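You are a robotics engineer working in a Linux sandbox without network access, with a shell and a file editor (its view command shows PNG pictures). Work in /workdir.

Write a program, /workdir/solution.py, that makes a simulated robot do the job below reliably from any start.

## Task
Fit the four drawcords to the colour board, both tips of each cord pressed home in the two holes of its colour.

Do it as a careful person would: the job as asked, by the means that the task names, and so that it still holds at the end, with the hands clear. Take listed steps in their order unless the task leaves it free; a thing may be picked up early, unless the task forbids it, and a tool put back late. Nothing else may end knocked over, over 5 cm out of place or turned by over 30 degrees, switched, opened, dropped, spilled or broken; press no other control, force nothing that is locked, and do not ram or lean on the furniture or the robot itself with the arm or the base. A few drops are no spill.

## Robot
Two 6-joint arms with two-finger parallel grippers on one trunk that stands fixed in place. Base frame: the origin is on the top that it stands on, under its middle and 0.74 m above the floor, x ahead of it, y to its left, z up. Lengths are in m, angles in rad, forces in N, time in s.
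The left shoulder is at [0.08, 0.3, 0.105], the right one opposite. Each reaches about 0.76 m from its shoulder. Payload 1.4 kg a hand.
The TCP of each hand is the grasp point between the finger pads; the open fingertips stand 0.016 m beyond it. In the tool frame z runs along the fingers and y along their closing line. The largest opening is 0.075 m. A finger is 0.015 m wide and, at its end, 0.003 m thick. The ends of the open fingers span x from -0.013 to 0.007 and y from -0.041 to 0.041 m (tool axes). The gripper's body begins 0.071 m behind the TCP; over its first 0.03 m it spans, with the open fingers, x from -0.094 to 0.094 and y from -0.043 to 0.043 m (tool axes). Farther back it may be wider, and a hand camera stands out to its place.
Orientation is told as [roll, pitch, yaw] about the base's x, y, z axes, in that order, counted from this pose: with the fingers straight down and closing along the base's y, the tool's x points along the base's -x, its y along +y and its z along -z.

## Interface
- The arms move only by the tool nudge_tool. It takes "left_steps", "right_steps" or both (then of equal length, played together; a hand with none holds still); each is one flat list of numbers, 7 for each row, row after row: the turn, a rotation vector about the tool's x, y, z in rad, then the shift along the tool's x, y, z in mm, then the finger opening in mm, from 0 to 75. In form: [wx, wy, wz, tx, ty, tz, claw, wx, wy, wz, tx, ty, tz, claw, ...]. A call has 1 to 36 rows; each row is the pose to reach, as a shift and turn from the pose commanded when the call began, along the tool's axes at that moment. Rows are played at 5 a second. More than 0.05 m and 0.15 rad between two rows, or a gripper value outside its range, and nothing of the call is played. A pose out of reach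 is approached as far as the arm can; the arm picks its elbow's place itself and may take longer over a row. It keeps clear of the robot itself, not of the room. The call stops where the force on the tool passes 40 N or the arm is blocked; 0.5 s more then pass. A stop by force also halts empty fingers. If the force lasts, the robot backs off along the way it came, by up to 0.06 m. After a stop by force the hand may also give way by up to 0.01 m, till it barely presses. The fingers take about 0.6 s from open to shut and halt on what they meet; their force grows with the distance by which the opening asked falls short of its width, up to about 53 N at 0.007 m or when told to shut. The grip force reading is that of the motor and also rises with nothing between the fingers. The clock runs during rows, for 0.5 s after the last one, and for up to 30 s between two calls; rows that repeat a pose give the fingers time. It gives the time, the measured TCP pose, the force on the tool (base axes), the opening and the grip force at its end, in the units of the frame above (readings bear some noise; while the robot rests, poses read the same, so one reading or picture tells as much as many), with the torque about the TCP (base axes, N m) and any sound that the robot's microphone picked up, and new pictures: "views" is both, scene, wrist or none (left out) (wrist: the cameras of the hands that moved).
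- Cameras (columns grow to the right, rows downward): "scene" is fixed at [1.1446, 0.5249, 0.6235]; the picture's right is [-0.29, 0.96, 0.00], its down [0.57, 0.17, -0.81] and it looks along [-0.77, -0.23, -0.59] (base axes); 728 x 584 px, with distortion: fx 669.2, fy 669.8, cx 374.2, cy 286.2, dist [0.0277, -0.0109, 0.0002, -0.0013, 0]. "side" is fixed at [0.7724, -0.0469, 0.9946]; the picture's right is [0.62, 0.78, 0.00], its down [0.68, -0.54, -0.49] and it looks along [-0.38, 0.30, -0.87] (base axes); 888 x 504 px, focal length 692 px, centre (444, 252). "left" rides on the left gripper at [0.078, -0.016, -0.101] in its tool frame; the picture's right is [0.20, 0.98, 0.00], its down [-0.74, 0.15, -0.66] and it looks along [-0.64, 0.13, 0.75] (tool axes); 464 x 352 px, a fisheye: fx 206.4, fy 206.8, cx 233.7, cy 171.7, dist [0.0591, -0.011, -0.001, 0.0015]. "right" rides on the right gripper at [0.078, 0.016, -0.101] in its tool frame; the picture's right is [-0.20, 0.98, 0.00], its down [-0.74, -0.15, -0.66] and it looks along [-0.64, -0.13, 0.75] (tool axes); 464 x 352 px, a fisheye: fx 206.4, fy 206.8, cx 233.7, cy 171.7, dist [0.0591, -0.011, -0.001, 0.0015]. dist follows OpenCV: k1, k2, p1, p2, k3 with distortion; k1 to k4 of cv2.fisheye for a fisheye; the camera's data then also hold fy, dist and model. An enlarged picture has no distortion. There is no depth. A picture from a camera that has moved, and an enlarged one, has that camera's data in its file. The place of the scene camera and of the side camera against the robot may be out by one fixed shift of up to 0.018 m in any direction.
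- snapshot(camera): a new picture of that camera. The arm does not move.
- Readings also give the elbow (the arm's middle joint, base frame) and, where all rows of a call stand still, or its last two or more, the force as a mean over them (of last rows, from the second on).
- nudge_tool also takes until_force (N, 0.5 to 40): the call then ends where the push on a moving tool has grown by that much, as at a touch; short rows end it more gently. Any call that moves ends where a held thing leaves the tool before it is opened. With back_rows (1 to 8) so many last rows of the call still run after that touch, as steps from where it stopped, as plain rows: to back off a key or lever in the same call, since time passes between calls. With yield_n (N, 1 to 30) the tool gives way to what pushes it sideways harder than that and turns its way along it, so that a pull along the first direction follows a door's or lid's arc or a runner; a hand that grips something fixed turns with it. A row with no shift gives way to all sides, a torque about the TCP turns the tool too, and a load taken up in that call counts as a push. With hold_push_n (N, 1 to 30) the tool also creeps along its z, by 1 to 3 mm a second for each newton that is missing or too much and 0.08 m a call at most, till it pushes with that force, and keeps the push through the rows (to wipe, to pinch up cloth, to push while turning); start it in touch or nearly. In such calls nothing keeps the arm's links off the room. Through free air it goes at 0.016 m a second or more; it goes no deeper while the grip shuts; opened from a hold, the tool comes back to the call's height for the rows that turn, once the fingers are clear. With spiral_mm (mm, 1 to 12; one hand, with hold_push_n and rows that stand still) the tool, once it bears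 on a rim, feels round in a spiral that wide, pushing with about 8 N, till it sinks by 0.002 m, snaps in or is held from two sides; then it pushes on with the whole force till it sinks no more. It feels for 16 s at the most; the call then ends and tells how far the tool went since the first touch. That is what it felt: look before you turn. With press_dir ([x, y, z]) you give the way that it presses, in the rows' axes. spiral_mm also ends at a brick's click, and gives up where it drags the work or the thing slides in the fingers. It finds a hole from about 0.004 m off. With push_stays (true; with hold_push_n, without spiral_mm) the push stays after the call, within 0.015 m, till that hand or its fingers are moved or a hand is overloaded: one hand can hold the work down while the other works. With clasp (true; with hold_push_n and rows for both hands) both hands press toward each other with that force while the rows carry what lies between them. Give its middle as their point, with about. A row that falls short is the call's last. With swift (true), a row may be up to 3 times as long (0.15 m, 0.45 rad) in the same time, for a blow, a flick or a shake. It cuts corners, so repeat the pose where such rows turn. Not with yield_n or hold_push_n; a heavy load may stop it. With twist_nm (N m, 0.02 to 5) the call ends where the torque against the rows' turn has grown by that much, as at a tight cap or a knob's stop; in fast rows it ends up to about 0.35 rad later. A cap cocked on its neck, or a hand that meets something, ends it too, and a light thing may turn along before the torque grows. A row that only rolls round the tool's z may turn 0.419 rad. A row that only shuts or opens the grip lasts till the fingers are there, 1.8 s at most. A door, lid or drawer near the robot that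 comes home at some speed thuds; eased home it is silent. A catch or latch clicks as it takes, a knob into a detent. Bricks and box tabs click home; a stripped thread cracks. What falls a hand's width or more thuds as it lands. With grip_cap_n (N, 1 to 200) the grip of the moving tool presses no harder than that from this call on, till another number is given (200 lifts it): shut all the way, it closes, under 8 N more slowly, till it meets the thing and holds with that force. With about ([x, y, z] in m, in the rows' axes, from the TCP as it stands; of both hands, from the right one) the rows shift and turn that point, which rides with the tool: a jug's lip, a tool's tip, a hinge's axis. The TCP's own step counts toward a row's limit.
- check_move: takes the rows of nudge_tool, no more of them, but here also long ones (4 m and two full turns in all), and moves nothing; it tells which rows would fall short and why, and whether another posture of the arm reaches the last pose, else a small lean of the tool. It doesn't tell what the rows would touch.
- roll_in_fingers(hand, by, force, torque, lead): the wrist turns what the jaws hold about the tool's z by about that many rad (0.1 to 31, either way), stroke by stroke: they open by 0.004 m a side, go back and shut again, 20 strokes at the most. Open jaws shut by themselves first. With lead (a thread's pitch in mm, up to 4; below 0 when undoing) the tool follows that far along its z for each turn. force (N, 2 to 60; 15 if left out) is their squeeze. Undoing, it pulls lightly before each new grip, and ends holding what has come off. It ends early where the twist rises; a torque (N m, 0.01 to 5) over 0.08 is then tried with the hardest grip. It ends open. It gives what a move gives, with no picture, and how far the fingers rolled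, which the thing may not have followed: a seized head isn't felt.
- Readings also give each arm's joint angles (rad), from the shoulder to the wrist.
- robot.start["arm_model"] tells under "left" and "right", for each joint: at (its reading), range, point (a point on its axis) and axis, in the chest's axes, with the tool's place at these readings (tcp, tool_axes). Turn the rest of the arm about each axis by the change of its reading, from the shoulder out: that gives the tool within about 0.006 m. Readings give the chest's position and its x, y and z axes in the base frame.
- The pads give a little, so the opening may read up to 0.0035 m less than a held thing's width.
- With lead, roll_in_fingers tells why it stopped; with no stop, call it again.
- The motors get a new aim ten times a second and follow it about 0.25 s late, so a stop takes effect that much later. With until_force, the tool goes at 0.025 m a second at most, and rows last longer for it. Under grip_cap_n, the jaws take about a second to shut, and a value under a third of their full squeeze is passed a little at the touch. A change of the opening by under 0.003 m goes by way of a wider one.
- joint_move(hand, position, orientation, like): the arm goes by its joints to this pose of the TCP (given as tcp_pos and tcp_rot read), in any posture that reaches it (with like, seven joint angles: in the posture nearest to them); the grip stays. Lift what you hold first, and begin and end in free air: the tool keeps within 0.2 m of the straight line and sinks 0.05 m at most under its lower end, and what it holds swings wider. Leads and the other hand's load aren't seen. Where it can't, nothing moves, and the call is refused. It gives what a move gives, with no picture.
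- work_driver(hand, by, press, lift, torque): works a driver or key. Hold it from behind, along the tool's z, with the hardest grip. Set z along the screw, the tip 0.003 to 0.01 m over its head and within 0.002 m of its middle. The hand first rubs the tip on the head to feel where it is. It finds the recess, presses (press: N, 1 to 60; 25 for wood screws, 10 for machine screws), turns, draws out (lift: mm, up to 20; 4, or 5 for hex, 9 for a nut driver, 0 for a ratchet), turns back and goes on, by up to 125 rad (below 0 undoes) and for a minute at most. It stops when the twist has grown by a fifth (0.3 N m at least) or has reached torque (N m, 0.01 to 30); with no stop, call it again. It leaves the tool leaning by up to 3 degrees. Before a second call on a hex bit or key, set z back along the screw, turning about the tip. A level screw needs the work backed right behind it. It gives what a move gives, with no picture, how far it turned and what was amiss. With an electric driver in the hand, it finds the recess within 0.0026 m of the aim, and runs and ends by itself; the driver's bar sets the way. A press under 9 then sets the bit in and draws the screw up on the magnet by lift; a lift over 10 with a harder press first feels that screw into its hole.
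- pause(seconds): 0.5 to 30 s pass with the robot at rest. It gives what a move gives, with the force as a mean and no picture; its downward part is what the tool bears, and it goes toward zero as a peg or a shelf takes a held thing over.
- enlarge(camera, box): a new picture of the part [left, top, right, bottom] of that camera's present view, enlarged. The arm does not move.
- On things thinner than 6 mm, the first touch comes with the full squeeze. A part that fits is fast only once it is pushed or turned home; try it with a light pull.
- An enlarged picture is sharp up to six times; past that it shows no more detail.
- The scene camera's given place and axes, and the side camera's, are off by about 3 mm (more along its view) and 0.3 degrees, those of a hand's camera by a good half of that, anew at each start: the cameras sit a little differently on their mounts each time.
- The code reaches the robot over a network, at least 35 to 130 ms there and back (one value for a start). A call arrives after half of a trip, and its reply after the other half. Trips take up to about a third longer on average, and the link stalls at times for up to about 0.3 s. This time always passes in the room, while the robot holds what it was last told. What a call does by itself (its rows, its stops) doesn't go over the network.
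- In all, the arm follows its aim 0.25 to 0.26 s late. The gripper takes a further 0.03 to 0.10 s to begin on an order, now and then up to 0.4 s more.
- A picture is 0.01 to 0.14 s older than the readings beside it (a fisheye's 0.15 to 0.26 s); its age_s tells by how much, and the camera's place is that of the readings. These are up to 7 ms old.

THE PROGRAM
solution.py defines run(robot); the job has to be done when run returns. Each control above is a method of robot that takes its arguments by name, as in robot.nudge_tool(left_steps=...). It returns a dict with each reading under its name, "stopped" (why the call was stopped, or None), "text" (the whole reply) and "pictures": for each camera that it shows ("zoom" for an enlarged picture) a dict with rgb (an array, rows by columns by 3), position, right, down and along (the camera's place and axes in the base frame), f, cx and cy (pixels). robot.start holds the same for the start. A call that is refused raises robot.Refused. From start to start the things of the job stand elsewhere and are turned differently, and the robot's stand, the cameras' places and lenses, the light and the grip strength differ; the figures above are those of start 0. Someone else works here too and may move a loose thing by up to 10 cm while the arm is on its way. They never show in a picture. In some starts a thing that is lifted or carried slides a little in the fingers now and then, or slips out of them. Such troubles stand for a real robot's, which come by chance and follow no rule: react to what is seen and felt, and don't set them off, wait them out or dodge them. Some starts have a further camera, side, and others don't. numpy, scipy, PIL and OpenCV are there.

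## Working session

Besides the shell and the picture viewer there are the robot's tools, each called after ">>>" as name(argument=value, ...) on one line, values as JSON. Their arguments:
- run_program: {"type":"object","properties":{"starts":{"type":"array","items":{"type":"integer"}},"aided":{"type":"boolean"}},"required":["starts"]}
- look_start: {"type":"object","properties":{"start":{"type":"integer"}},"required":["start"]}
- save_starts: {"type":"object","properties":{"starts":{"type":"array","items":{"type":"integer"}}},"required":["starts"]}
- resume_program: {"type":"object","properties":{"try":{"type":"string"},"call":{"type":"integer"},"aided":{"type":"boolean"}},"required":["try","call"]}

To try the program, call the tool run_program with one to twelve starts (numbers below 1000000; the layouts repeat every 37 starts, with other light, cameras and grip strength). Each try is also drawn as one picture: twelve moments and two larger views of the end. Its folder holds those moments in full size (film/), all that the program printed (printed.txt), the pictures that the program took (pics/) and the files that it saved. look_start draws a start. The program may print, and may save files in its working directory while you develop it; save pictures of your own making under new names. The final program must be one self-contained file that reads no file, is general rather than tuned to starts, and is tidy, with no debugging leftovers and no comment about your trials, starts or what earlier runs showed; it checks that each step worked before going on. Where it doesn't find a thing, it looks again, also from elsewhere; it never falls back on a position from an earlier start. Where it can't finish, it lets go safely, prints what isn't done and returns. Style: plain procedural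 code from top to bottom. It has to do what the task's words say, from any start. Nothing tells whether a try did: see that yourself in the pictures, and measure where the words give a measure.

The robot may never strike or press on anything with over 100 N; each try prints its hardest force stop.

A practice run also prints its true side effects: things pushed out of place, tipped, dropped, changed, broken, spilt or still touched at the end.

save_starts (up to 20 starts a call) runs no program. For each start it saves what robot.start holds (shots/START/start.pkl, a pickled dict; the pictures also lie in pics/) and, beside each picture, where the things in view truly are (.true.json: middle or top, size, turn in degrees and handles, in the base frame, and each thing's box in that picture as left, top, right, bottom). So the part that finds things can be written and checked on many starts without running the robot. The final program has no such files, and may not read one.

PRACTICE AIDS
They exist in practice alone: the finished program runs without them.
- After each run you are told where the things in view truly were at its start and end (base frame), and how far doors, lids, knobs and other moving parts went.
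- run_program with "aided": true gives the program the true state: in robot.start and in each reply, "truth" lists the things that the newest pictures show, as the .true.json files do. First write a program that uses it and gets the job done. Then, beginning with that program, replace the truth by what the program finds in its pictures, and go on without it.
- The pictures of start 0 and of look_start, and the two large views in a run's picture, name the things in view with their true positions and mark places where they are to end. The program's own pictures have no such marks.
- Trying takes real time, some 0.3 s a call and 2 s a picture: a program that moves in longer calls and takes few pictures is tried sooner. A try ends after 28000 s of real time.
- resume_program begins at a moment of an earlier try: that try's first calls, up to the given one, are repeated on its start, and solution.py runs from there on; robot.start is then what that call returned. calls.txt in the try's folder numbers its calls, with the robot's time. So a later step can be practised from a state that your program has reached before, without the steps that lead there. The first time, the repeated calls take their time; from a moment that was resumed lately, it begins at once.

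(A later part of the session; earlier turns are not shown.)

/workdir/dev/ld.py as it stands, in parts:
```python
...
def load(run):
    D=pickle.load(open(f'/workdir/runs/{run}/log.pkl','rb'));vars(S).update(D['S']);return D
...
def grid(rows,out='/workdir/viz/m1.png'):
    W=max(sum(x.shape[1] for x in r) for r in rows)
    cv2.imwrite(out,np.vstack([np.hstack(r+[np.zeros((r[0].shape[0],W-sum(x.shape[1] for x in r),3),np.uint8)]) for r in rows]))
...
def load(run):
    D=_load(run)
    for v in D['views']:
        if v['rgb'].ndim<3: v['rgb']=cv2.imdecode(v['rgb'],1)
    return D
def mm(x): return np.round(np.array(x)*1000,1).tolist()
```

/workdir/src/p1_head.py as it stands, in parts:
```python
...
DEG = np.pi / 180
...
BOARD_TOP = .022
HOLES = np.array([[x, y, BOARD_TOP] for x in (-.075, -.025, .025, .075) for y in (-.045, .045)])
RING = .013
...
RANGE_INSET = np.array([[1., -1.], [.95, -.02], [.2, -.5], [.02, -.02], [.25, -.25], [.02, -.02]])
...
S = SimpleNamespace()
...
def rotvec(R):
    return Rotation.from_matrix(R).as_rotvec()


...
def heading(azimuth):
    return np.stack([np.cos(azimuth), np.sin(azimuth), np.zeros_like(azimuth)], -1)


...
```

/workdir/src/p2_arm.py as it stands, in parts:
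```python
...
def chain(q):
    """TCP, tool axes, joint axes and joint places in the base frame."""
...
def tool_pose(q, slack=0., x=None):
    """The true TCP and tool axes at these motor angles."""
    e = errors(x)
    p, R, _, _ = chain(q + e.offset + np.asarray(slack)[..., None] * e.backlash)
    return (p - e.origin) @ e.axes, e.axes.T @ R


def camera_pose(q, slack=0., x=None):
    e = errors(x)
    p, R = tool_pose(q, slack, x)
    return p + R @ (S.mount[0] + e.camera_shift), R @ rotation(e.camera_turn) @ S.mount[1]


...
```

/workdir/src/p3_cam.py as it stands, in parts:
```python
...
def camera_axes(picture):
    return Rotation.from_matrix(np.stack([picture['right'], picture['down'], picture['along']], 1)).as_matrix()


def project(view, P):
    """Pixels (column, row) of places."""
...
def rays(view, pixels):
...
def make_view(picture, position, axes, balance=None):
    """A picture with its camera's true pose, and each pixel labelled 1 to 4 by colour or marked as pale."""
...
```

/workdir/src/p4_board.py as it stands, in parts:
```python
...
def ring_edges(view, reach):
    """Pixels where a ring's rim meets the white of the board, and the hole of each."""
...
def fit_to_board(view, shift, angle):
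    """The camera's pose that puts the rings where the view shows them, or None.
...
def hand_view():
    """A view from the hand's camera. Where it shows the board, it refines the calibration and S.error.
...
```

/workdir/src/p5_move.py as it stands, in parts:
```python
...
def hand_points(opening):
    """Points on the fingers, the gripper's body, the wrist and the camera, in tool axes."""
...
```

```bash
cd /workdir && cat > dev/t9.py <<'E'
exec(open('/workdir/dev/ld.py').read())
import json
run=sys.argv[1];D=load(run)
def picture(f):
    j=json.load(open(f));j['rgb']=cv2.imread(f[:-5]+'.png')[:,:,::-1].copy()
    for k in('position','right','down','along'): j[k]=np.array(j[k])
    return j
files=sorted(glob.glob(f'runs/{run}/pics/*_left.json'))[1:10];print(json.load(open(files[0])))
calls=[l.split() for l in open(f'runs/{run}/calls.txt')]
snaps=[4,6,12,14,16,18,20,22,24]
S.calibration=np.zeros(19);S.sights=[]
class Rb:
    def snapshot(s,camera): return {'pictures':{'left':s.pic}}
S.robot=Rb();row=[]
for n,f in zip(snaps,files):
    L=[l for l in D['log'] if l['n']<n][-1];S.q=L['q'];S.slack=np.tanh((L['c'][0]-L['q'][0])/.003)
    S.robot.pic=picture(f);k=len(S.sights)
    v0=make_view(S.robot.pic,*camera_pose(S.q,S.slack));v=hand_view()
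    print(n,len(S.sights)>k,mm(v['position']-v0['position']),mm(rotvec(v['axes']@v0['axes'].T)),mm(S.calibration))
    im=v['rgb'].copy();rim=(HOLES[:,None]+heading(np.arange(12)*30*DEG)*RING).reshape(-1,3)
    for vv,c in((v0,(255,0,255)),(v,(255,255,0))):
        for u in project(vv,rim): cv2.circle(im,tuple(np.rint(u).astype(int)),1,c,-1)
    row.append(im[:,:,::-1])
grid([row[:3],row[3:6],row[6:]])
E
python3 dev/t9.py 015_start0
```

```text
{'position': [0.3012, 0.3091, 0.2408], 'right': [-0.2995, 0.9522, -0.0585], 'down': [0.5083, 0.2112, 0.8348], 'along': [0.8074, 0.2203, -0.5474], 'f': 206.4, 'cx': 233.7, 'cy': 171.7, 'fy': 206.8, 'dist': [0.0591, -0.011, -0.001, 0.0015], 'model': 'fisheye', 'age_s': 0.165}
4 True [-18.4, 9.0, -14.6] [-39.0, 2.6, 82.4] [-1.5, -3.1, -0.9, -18.1, -16.2, 56.4, 24.8, -5.0, 14.7, 0.1, 0.2, -31.3, 0.1, 0.0, 0.0, 0.1, -0.1, -0.3, 0.2]
6 True [2.7, -5.0, 12.1] [-57.6, -41.1, 4.4] [-0.4, 16.5, 2.7, -69.4, 89.6, 14.4, 36.8, 31.9, 9.3, 116.9, 0.3, -41.1, -1.5, -0.3, 0.4, -7.0, 2.5, 0.2, -3.0]
12 True [9.6, 7.3, 1.0] [-40.6, -40.6, 18.2] [-1.2, -9.9, -7.2, -84.9, 18.9, 28.7, 35.1, 16.5, 7.1, 65.6, -0.3, -43.5, 2.6, 2.5, 4.2, -13.4, 40.8, -1.4, -1.6]
14 True [-2.0, -3.2, 2.7] [-0.6, 7.6, 6.9] [-0.8, -31.8, 18.6, -82.0, 5.6, 49.8, 29.7, 11.0, 3.1, 35.0, 0.2, -30.1, 0.9, 5.8, 5.3, -10.2, 20.3, -1.9, -2.2]
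16 False [0.0, 0.0, 0.0] [0.0, 0.0, 0.0] [-0.8, -31.8, 18.6, -82.0, 5.6, 49.8, 29.7, 11.0, 3.1, 35.0, 0.2, -30.1, 0.9, 5.8, 5.3, -10.2, 20.3, -1.9, -2.2]
18 False [0.0, 0.0, 0.0] [0.0, 0.0, 0.0] [-0.8, -31.8, 18.6, -82.0, 5.6, 49.8, 29.7, 11.0, 3.1, 35.0, 0.2, -30.1, 0.9, 5.8, 5.3, -10.2, 20.3, -1.9, -2.2]
20 False [0.0, 0.0, 0.0] [0.0, 0.0, 0.0] [-0.8, -31.8, 18.6, -82.0, 5.6, 49.8, 29.7, 11.0, 3.1, 35.0, 0.2, -30.1, 0.9, 5.8, 5.3, -10.2, 20.3, -1.9, -2.2]
22 True [2.9, 0.8, 4.2] [-4.2, 3.5, -1.1] [-1.0, -29.7, 17.0, -81.9, -15.9, 53.9, 28.7, 4.0, 1.2, 17.3, 1.5, -31.0, 0.2, 5.8, 2.3, -13.2, 20.5, -1.9, -2.1]
24 False [0.0, 0.0, 0.0] [0.0, 0.0, 0.0] [-1.0, -29.7, 17.0, -81.9, -15.9, 53.9, 28.7, 4.0, 1.2, 17.3, 1.5, -31.0, 0.2, 5.8, 2.3, -13.2, 20.5, -1.9, -2.1]
```

View /workdir/viz/m1.png

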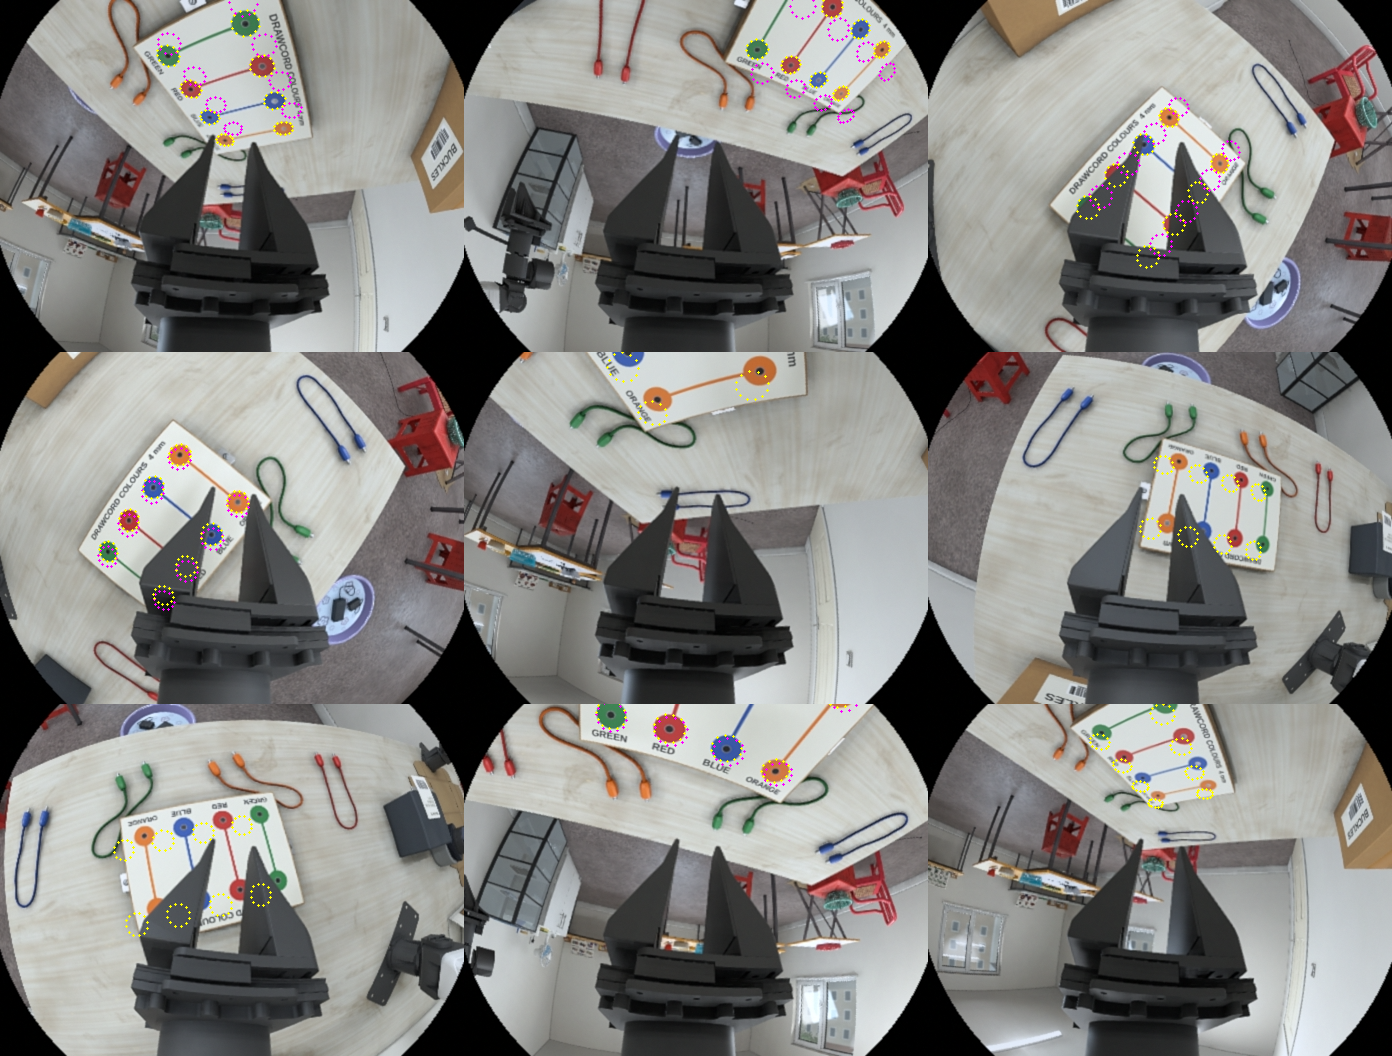

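```bash
cd /workdir && cat > dev/t10.py <<'E'
exec(open('/workdir/dev/ld.py').read())
import json
good=pickle.load(open('runs/012_start0/log.pkl','rb'))['S']
run='015_start0';D=load(run);print(good['board'],S.board)
def picture(f):
    j=json.load(open(f));j['rgb']=cv2.imread(f[:-5]+'.png')[:,:,::-1].copy()
    for k in('position','right','down','along'): j[k]=np.array(j[k])
    return j
files=sorted(glob.glob(f'runs/{run}/pics/*_left.json'))[1:10]
snaps=[4,6,12,14,16,18,20,22,24]
def resid(v):
    px,h=ring_edges(v,.004);d=rays(v,px);t=(BOARD_TOP-v['position'][2])/d[:,2];m=(np.linalg.norm(v['position']+d*t[:,None]-HOLES[h],axis=1)-RING)*v['f']/t
    return len(m),round(np.median(m),2),round(1.48*np.median(abs(m-np.median(m))),3)
for n,f in zip(snaps,files):
    L=[l for l in D['log'] if l['n']<n][-1];S.q=L['q'];S.slack=np.tanh((L['c'][0]-L['q'][0])/.003)
    S.calibration=good['calibration'];S.board=good['board'];pic=picture(f)
    v0=make_view(pic,*camera_pose(S.q,S.slack));out=[]
    S.calibration=np.zeros(19);v1=make_view(pic,*camera_pose(S.q,S.slack))
    for v,a in((v0,(.004,.02)),(v0,(.02,.1)),(v1,(.02,.1))):
        w=fit_to_board(v,*a)
        print(n,a,w and (mm(w['position']-v0['position']),mm(rotvec(w['axes']@v0['axes'].T)),resid(w),mm(np.sqrt(np.diag(w['covariance'])))))
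E
python3 dev/t10.py
```

```text
[0.432  0.34   0.     0.7854] [0.432  0.34   0.     0.7854]
4 (0.004, 0.02) None
4 (0.02, 0.1) ([-7.6, 4.3, -12.6], [39.8, 54.6, 0.1], (304, np.float64(-0.02), np.float64(0.094)), [0.2, 0.3, 0.3, 1.2, 1.0, 0.6])
4 (0.02, 0.1) ([-7.4, 4.2, -12.4], [40.2, 55.3, 0.1], (304, np.float64(-0.02), np.float64(0.086)), [0.2, 0.3, 0.3, 1.2, 1.0, 0.6])
6 (0.004, 0.02) ([0.1, -0.1, 0.1], [-3.0, -3.2, 0.7], (259, np.float64(-0.04), np.float64(0.05)), [0.3, 0.5, 0.4, 1.5, 1.5, 0.9])
6 (0.02, 0.1) ([0.1, -0.0, 0.1], [-3.1, -3.2, 0.7], (259, np.float64(-0.04), np.float64(0.049)), [0.3, 0.5, 0.4, 1.6, 1.5, 0.9])
6 (0.02, 0.1) ([0.1, -0.0, 0.1], [-3.0, -3.2, 0.7], (259, np.float64(-0.04), np.float64(0.049)), [0.3, 0.5, 0.4, 1.6, 1.5, 0.9])
12 (0.004, 0.02) ([-0.3, -0.1, -0.3], [-2.2, -1.9, 3.1], (140, np.float64(-0.04), np.float64(0.097)), [0.9, 0.8, 0.5, 3.1, 3.7, 0.9])
12 (0.02, 0.1) ([-0.4, -0.1, -0.3], [-2.2, -2.1, 3.1], (140, np.float64(-0.03), np.float64(0.098)), [0.9, 0.8, 0.5, 3.2, 3.8, 0.9])
12 (0.02, 0.1) ([-0.3, -0.1, -0.3], [-2.0, -1.8, 3.2], (140, np.float64(-0.04), np.float64(0.098)), [0.9, 0.8, 0.5, 3.2, 3.8, 1.0])
14 (0.004, 0.02) ([-0.3, 0.4, -0.5], [-3.3, 0.2, 1.4], (211, np.float64(-0.05), np.float64(0.075)), [0.6, 1.4, 0.3, 5.7, 2.4, 0.6])
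14 (0.02, 0.1) ([-0.2, 0.6, -0.5], [-3.8, 0.3, 1.4], (211, np.float64(-0.05), np.float64(0.074)), [0.6, 1.6, 0.3, 6.4, 2.5, 0.6])
14 (0.02, 0.1) ([-0.2, 0.5, -0.5], [-3.4, 0.3, 1.4], (211, np.float64(-0.05), np.float64(0.075)), [0.6, 1.6, 0.3, 6.4, 2.5, 0.8])
16 (0.004, 0.02) ([-0.5, 0.1, -0.8], [-1.8, 2.8, -2.8], (94, np.float64(-0.05), np.float64(0.077)), [0.8, 0.9, 0.4, 4.6, 4.3, 2.3])
16 (0.02, 0.1) ([-0.5, 0.2, -0.8], [-2.1, 2.8, -3.0], (94, np.float64(-0.05), np.float64(0.079)), [0.9, 1.0, 0.4, 4.9, 4.6, 2.5])
16 (0.02, 0.1) None
18 (0.004, 0.02) ([1.6, 1.1, -0.6], [-4.9, -0.3, -1.7], (280, np.float64(-0.03), np.float64(0.085)), [0.5, 0.5, 0.4, 1.8, 1.7, 0.8])
18 (0.02, 0.1) ([1.7, 1.1, -0.7], [-5.0, -0.3, -1.8], (279, np.float64(-0.04), np.float64(0.084)), [0.5, 0.5, 0.4, 1.9, 1.8, 0.8])
18 (0.02, 0.1) ([1.6, 1.1, -0.7], [-5.0, -0.3, -1.7], (280, np.float64(-0.03), np.float64(0.086)), [0.5, 0.5, 0.4, 1.8, 1.8, 0.8])
20 (0.004, 0.02) ([2.2, 0.6, -0.1], [-4.5, -8.2, 1.9], (227, np.float64(-0.07), np.float64(0.092)), [0.6, 0.7, 0.3, 2.8, 2.1, 0.7])
20 (0.02, 0.1) ([2.1, 0.6, -0.1], [-4.5, -8.4, 2.0], (227, np.float64(-0.06), np.float64(0.092)), [0.6, 0.7, 0.3, 2.9, 2.1, 0.7])
20 (0.02, 0.1) ([2.1, 0.6, -0.1], [-4.5, -8.4, 1.9], (227, np.float64(-0.06), np.float64(0.091)), [0.6, 0.7, 0.3, 2.9, 2.1, 0.7])
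22 (0.004, 0.02) ([0.3, 2.0, -0.5], [-2.0, 2.1, 1.0], (149, np.float64(-0.01), np.float64(0.052)), [0.4, 0.7, 0.3, 3.9, 1.9, 1.2])
22 (0.02, 0.1) ([0.4, 2.1, -0.5], [-2.3, 2.3, 0.9], (149, np.float64(-0.01), np.float64(0.051)), [0.4, 0.7, 0.3, 4.0, 1.9, 1.3])
22 (0.02, 0.1) ([0.4, 2.1, -0.5], [-2.3, 2.3, 0.9], (149, np.float64(-0.01), np.float64(0.052)), [0.4, 0.7, 0.3, 4.0, 2.0, 1.2])
24 (0.004, 0.02) ([-1.0, -1.0, 1.4], [1.4, -0.0, -3.2], (292, np.float64(-0.03), np.float64(0.083)), [0.3, 0.4, 0.4, 1.2, 1.1, 0.8])
24 (0.02, 0.1) ([-1.1, -1.0, 1.3], [1.4, -0.1, -3.2], (292, np.float64(-0.03), np.float64(0.084)), [0.3, 0.4, 0.4, 1.2, 1.1, 0.8])
24 (0.02, 0.1) ([-1.0, -1.0, 1.4], [1.5, 0.0, -3.2], (292, np.float64(-0.03), np.float64(0.085)), [0.3, 0.4, 0.4, 1.2, 1.1, 0.8])
```

```bash
cd /workdir && cat > dev/t11.py <<'E'
exec(open('/workdir/dev/ld.py').read())
import json
for run in('014_start0','015_start0','016_start0'):
  D=load(run);print(run,mm(S.calibration),len(S.sights))
  files=sorted(glob.glob(f'runs/{run}/pics/*_left.json'))[1:4]
  for n,f in zip([4,6,12],files):
    L=[l for l in D['log'] if l['n']<n][-1];j=json.load(open(f));p,R,_,_=chain(L['q'])
    print(n,L['q'],mm(L['c']-L['q']),mm(p+R@S.mount[0]-j['position']),mm(rotvec(R@S.mount[1]@camera_axes(j).T)),j['age_s'])
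print(D['log'][0]['q0'],D['log'][0]['q'],D['log'][0]['c'])
for run in('013_start0','013_start24','013_start34','013_start36','012_start0','012_start17','012_start27'):
  D=load(run);print(run,mm(S.calibration),len(S.sights))
  for q,sl,p,R,w in S.sights[:3]:
    a,b=camera_pose(q,sl);print('   ',np.round(q,2),mm(p-a),mm(rotvec(R@b.T)))
E
python3 dev/t11.py
```

```text
014_start0 [-0.5, 3.2, -7.8, -82.4, -11.7, 82.0, 27.5, -4.2, -2.5, -3.8, 3.1, -5.7, 0.6, 2.1, -0.8, -3.1, -0.3, -1.3, -2.6] 35
4 [-0.108  0.187  1.426  1.23   1.567 -0.002] [-3.8, 20.4, -27.3, 29.7, 12.8, -8.1] [-0.4, 0.3, -0.6] [-1.4, -1.1, -1.1] 0.175
6 [ 0.297  0.267  1.26   1.417  1.484 -0.447] [5.3, 2.1, -3.2, 5.9, -7.6, -7.4] [-0.2, -0.2, -0.2] [1.5, 0.9, -0.2] 0.187
12 [ 0.304  0.361  1.705  1.206  2.454 -1.55 ] [0.8, 9.5, 11.2, -13.3, 14.8, -5.1] [-0.9, -0.6, -0.3] [3.3, -1.4, 0.4] 0.159
015_start0 [-1.0, -27.6, 39.8, -98.6, -20.3, 65.1, 26.1, 0.3, -4.9, 2.3, 4.7, -22.9, 1.4, 5.9, 1.7, -11.0, 12.1, -2.0, -1.1] 9
4 [-0.106  0.19   1.442  1.222  1.571  0.002] [-5.8, 17.4, -43.3, 37.7, 8.8, -12.1] [0.9, 0.2, 0.3] [1.3, -6.2, -1.8] 0.165
6 [ 0.298  0.248  1.302  1.381  1.484 -0.447] [6.8, 6.6, -9.0, 7.2, -6.5, -5.7] [-0.3, 0.2, 0.1] [2.2, 2.1, -0.6] 0.17
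12 [ 0.309  0.36   1.723  1.187  2.457 -1.532] [2.7, 9.3, 10.3, -13.5, 17.3, -9.3] [-0.9, -0.1, -1.1] [2.1, 0.2, 2.1] 0.189
016_start0 [-0.9, -24.0, 10.8, -78.2, -13.6, 59.7, 28.5, 3.3, 1.0, 15.0, 1.4, -24.7, 0.2, 5.2, 2.7, -10.7, 15.7, -1.8, -3.3] 5
4 [-0.108  0.202  1.428  1.243  1.571 -0.003] [-3.8, 5.4, -29.3, 16.7, 8.8, -7.1] [-0.5, 0.2, 0.5] [0.2, -0.2, 0.8] 0.182
6 [ 0.3    0.243  1.316  1.375  1.485 -0.442] [4.6, 8.9, -10.2, 11.7, -7.1, -8.5] [-0.1, 0.0, 0.1] [0.9, -0.0, 0.1] 0.16
12 [ 0.316  0.346  1.74   1.178  2.452 -1.55 ] [2.4, 10.5, 10.7, -15.7, 19.2, -11.1] [-0.9, -0.6, -0.9] [2.8, 0.1, 0.9] 0.162
[0.009 0.438 1.3   1.415 1.559 0.01 ] [0.012 0.922 0.262 1.52  1.553 0.002] [ 0.0085  0.9604  0.2249  1.5279  1.5477 -0.0045]
013_start0 [-0.5, 3.2, -16.1, -72.8, -8.8, 79.8, 26.8, -2.9, 1.3, 4.1, 3.2, -6.9, 0.2, 1.0, -1.8, -4.8, 0.2, -0.8, -3.4] 8
    [-0.11  0.22  1.44  1.24  1.57 -0.  ] [-4.9, 2.7, -7.9] [27.5, 35.3, -1.3]
    [ 0.3   0.24  1.33  1.37  1.48 -0.44] [0.2, 0.4, 0.0] [-2.2, -7.2, 0.1]
    [ 0.32  0.33  1.76  1.16  2.46 -1.57] [-0.7, 0.3, -0.4] [-1.1, -2.9, 0.8]
013_start24 [-0.5, 5.5, -2.6, -3.8, -32.5, -70.7, 6.5, -1.7, -0.3, 2.8, 8.6, -9.6, 0.2, 0.3, -2.2, -2.5, 1.2, 0.1, -3.8] 9
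    [-0.11  0.22  1.39  1.26  1.57 -0.01] [-0.3, -0.4, 0.3] [-0.6, -0.7, 0.8]
    [ 0.31  0.17  1.46  1.29  1.5  -0.33] [0.1, 0.8, -0.5] [2.5, -6.3, 2.0]
    [ 0.36  0.23  1.89  1.06  2.47 -1.48] [-0.0, 0.1, 0.3] [-0.3, -0.4, -0.8]
013_start34 [-1.1, -0.6, -2.4, -46.9, -35.7, 19.4, 13.4, -13.4, 0.3, 0.7, 2.5, -11.8, -2.3, 2.0, 1.0, -5.0, 0.5, -0.8, -3.8] 9
    [-0.12  0.24  1.4   1.27  1.57 -0.  ] [-0.5, -0.1, -0.4] [1.7, 3.7, 2.0]
    [ 0.31  0.19  1.41  1.34  1.5  -0.4 ] [-0.3, 0.0, -0.2] [1.4, -5.4, -0.0]
    [ 0.36  0.26  1.86  1.09  2.48 -1.57] [-0.1, 0.5, -0.1] [-2.9, -0.7, -1.2]
013_start36 [-0.5, -5.1, -7.6, 18.2, -17.2, -32.9, 3.4, -4.5, 4.8, 3.0, 1.8, -6.6, 0.0, -1.7, -1.1, 0.0, -1.2, 0.9, -2.8] 9
    [-0.12  0.22  1.39  1.27  1.57 -0.01] [-0.5, -1.0, 0.2] [0.0, -0.7, -0.5]
    [ 0.3   0.15  1.47  1.28  1.49 -0.35] [0.2, 0.4, -0.4] [0.3, -6.7, 4.5]
    [ 0.36  0.23  1.89  1.07  2.46 -1.5 ] [0.2, 0.4, -0.1] [0.0, 0.2, 2.0]
012_start0 [-0.4, 3.0, -7.5, -74.9, -7.3, 83.5, 25.8, -3.2, -2.5, 0.3, 8.2, -3.4, -0.2, 2.0, -0.2, -4.3, -3.9, -1.2, -1.9] 27
    [-0.11  0.45  1.2   1.36  1.57  0.  ] [0.2, -0.7, 0.2] [-0.2, 0.5, -0.2]
    [ 0.32  0.31  1.37  1.4   1.52 -0.43] [0.9, -0.5, 0.6] [-1.9, -4.2, 1.7]
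    [ 0.35  0.29  1.82  1.13  2.44 -1.65] [0.4, 0.8, 0.1] [-1.6, 0.5, 4.8]
012_start17 [-1.1, 3.3, 0.9, 26.2, -12.3, 6.4, 15.1, -20.1, 0.8, 0.9, 7.1, -5.7, 2.2, -3.0, -3.2, -1.1, -7.0, 1.0, -2.3] 28
    [-0.17  0.4   1.27  1.33  1.57 -0.  ] [-0.9, -0.6, 0.5] [0.7, -0.2, 0.4]
    [ 0.31  0.22  1.47  1.26  1.52 -0.36] [-0.2, 0.4, -0.4] [1.0, -2.8, 2.5]
    [ 0.36  0.22  1.9   1.05  2.45 -1.54] [0.0, 1.3, -0.5] [-4.2, -2.8, 3.6]
012_start27 [-0.4, 3.2, -3.5, -60.8, 11.0, 5.2, 20.4, -8.5, -1.0, 4.6, 5.0, 1.7, -1.1, 2.8, 3.1, -2.1, -4.6, -1.1, -2.1] 24
    [-0.13  0.46  1.18  1.38  1.57  0.  ] [0.4, -0.1, 0.5] [-2.7, -0.6, 1.0]
    [ 0.31  0.28  1.39  1.39  1.5  -0.38] [0.2, -0.4, 0.1] [-0.9, -4.2, 0.4]
    [ 0.34  0.27  1.83  1.12  2.44 -1.56] [0.6, 1.4, 0.1] [-6.6, -0.8, 2.3]
```

```bash
cd /workdir && cat > dev/t11.py <<'E'
exec(open('/workdir/dev/ld.py').read())
for run in('013_start0','013_start24','013_start34','013_start36','015_start0'):
  D=load(run);print(run)
  for L in D['log'][:3]: print('   ',L['n'],L['t'],L['c'].round(2),mm(L['c']-L['q']),L['F'])
print(D['log'][1]['text']);print(S.range-RANGE_INSET)
E
python3 dev/t11.py
```

```text
013_start0
    2 2.4 [ 0.01  0.96  0.22  1.53  1.55 -0.  ] [1.5, 45.4, -54.1, 21.9, -4.3, -7.5] [-1.3, -0.2, 0.9]
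    3 5.2 [-0.11  0.21  1.4   1.26  1.58 -0.01] [-1.8, -10.6, -36.3, 16.7, 13.8, -8.1] [-1.9, -1.3, -3.0]
    5 8.0 [ 0.3   0.25  1.32  1.38  1.48 -0.45] [4.1, 7.4, -10.4, 9.8, -7.2, -7.4] [-4.2, 1.3, -1.6]
013_start24
    2 2.3 [ 0.01  0.96  0.22  1.53  1.55 -0.  ] [-0.8, 58.1, -107.1, 49.9, -6.8, -4.5] [0.6, 0.3, 1.0]
    3 5.1 [-0.11  0.21  1.4   1.26  1.58 -0.01] [-1.7, -17.6, 8.5, -4.0, 8.8, -0.1] [3.4, 0.1, 2.6]
    5 7.7 [ 0.31  0.15  1.46  1.3   1.49 -0.34] [-0.4, -12.7, 6.6, 6.1, -7.8, -11.4] [1.4, -0.4, -0.7]
013_start34
    2 2.3 [ 0.01  0.96  0.22  1.53  1.55 -0.  ] [-0.5, 64.0, -145.1, 56.9, -9.2, -6.4] [1.9, -0.5, 0.6]
    3 5.1 [-0.13  0.23  1.37  1.26  1.58 -0.01] [-9.6, -15.7, -22.1, -9.4, 5.8, -7.8] [-2.3, -0.8, -3.2]
    5 7.9 [ 0.32  0.18  1.42  1.35  1.5  -0.41] [5.3, -11.3, 6.2, 6.5, -4.9, -6.1] [2.3, 0.2, 0.8]
013_start36
    2 2.7 [ 0.01  0.96  0.22  1.53  1.55 -0.  ] [1.2, 57.6, -96.1, 54.9, -9.8, -5.7] [-3.7, -0.8, -0.5]
    3 5.6 [-0.12  0.21  1.4   1.26  1.58 -0.01] [-0.7, -12.9, 4.0, -7.2, 8.7, -0.0] [4.1, -0.8, 2.6]
    5 8.3 [ 0.3   0.15  1.47  1.29  1.48 -0.36] [-1.8, -8.6, 0.2, 9.3, -9.8, -12.1] [4.4, -1.7, 2.3]
015_start0
    2 2.5 [ 0.01  0.96  0.22  1.53  1.55 -0.  ] [1.5, 26.4, -51.1, -1.1, -5.3, -6.5] [-1.0, -0.3, 0.4]
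    3 5.2 [-0.11  0.21  1.4   1.26  1.58 -0.01] [-5.8, 17.4, -43.3, 37.7, 8.8, -12.1] [-4.4, -1.2, -3.6]
    5 8.3 [ 0.3   0.25  1.29  1.39  1.48 -0.45] [6.8, 6.6, -9.0, 7.2, -6.5, -5.7] [-3.9, 1.1, -1.4]
time_s: 5.2
left_tcp_pos: [0.4024, 0.3365, 0.1665]
left_tcp_rot: [-0.002, -0.29, 0.11]
left_force: [-4.4, -1.2, -3.6]
left_mean force: [-1.78, -0.9, -1.52]
left_torque: [-0.04, -0.13, -0.01]
left_opening: 0.0245
left_grasp_force: 0.0
left_joint angles: [-0.106, 0.19, 0.0, 1.442, 1.222, 1.571, 0.002]
left_elbow: [0.1295, 0.3052, 0.3623]
right_tcp_pos: [0.3995, -0.2943, 0.1201]
right_tcp_rot: [0.012, 0.016, -0.002]
right_force: [0.6, 0.7, 0.3]
right_mean force: [0.14, 0.35, -0.11]
right_torque: [-0.01, 0.02, 0.0]
right_opening: 0.075
right_grasp_force: 0.1
right_joint angles: [0.009, 0.454, 0.0, 1.288, 1.415, 1.559, 0.01]
right_elbow: [0.1971, -0.2983, 0.3417]
left joints allow a turn about the tool's z of: [2.094, -2.094]
chest position: [-0.0001, -0.0001, 0.105]
chest axes: [[1.0, 0.0, 0.0], [0.0, 1.0, 0.0], [0.0, 0.0, 1.0]]
[[-2.5831  3.0194]
 [-1.5359  2.0595]
 [ 0.0349  3.0543]
 [-1.5359  1.5359]
 [ 0.0349  3.1067]
 [-2.0595  2.0595]]
```

```bash
cd /workdir && cat > dev/t12.py <<'E'
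exec(open('/workdir/dev/ld.py').read())
rows=[]
for run in('013_start0','013_start24','013_start34','013_start36'):
    D=load(run);row=[]
    for v in [v for v in D['views'] if v['camera']=='left'][2:7:1]:
        if len(row)==4: break
        im=cv2.resize(v['rgb'],None,fx=6,fy=6,interpolation=cv2.INTER_CUBIC)
        p,R=tool_pose(v['q'],v['slack']);pts=p+hand_points(.0245)[:48]@R.T
        for x,c in((S.calibration,(0,255,0)),(S.calibration*np.r_[np.ones(12),np.zeros(6),1],(255,0,0))):
            a,b=camera_pose(v['q'],v['slack'],x)
            for u in project(dict(v,position=a,axes=b),pts): cv2.circle(im,tuple(np.rint(u*6+2.5).astype(int)),2,c,-1)
        row.append(im[120*6:175*6,195*6:270*6,::-1])
    rows.append(row)
grid(rows)
E
python3 dev/t12.py
```

```text
(no output)
```

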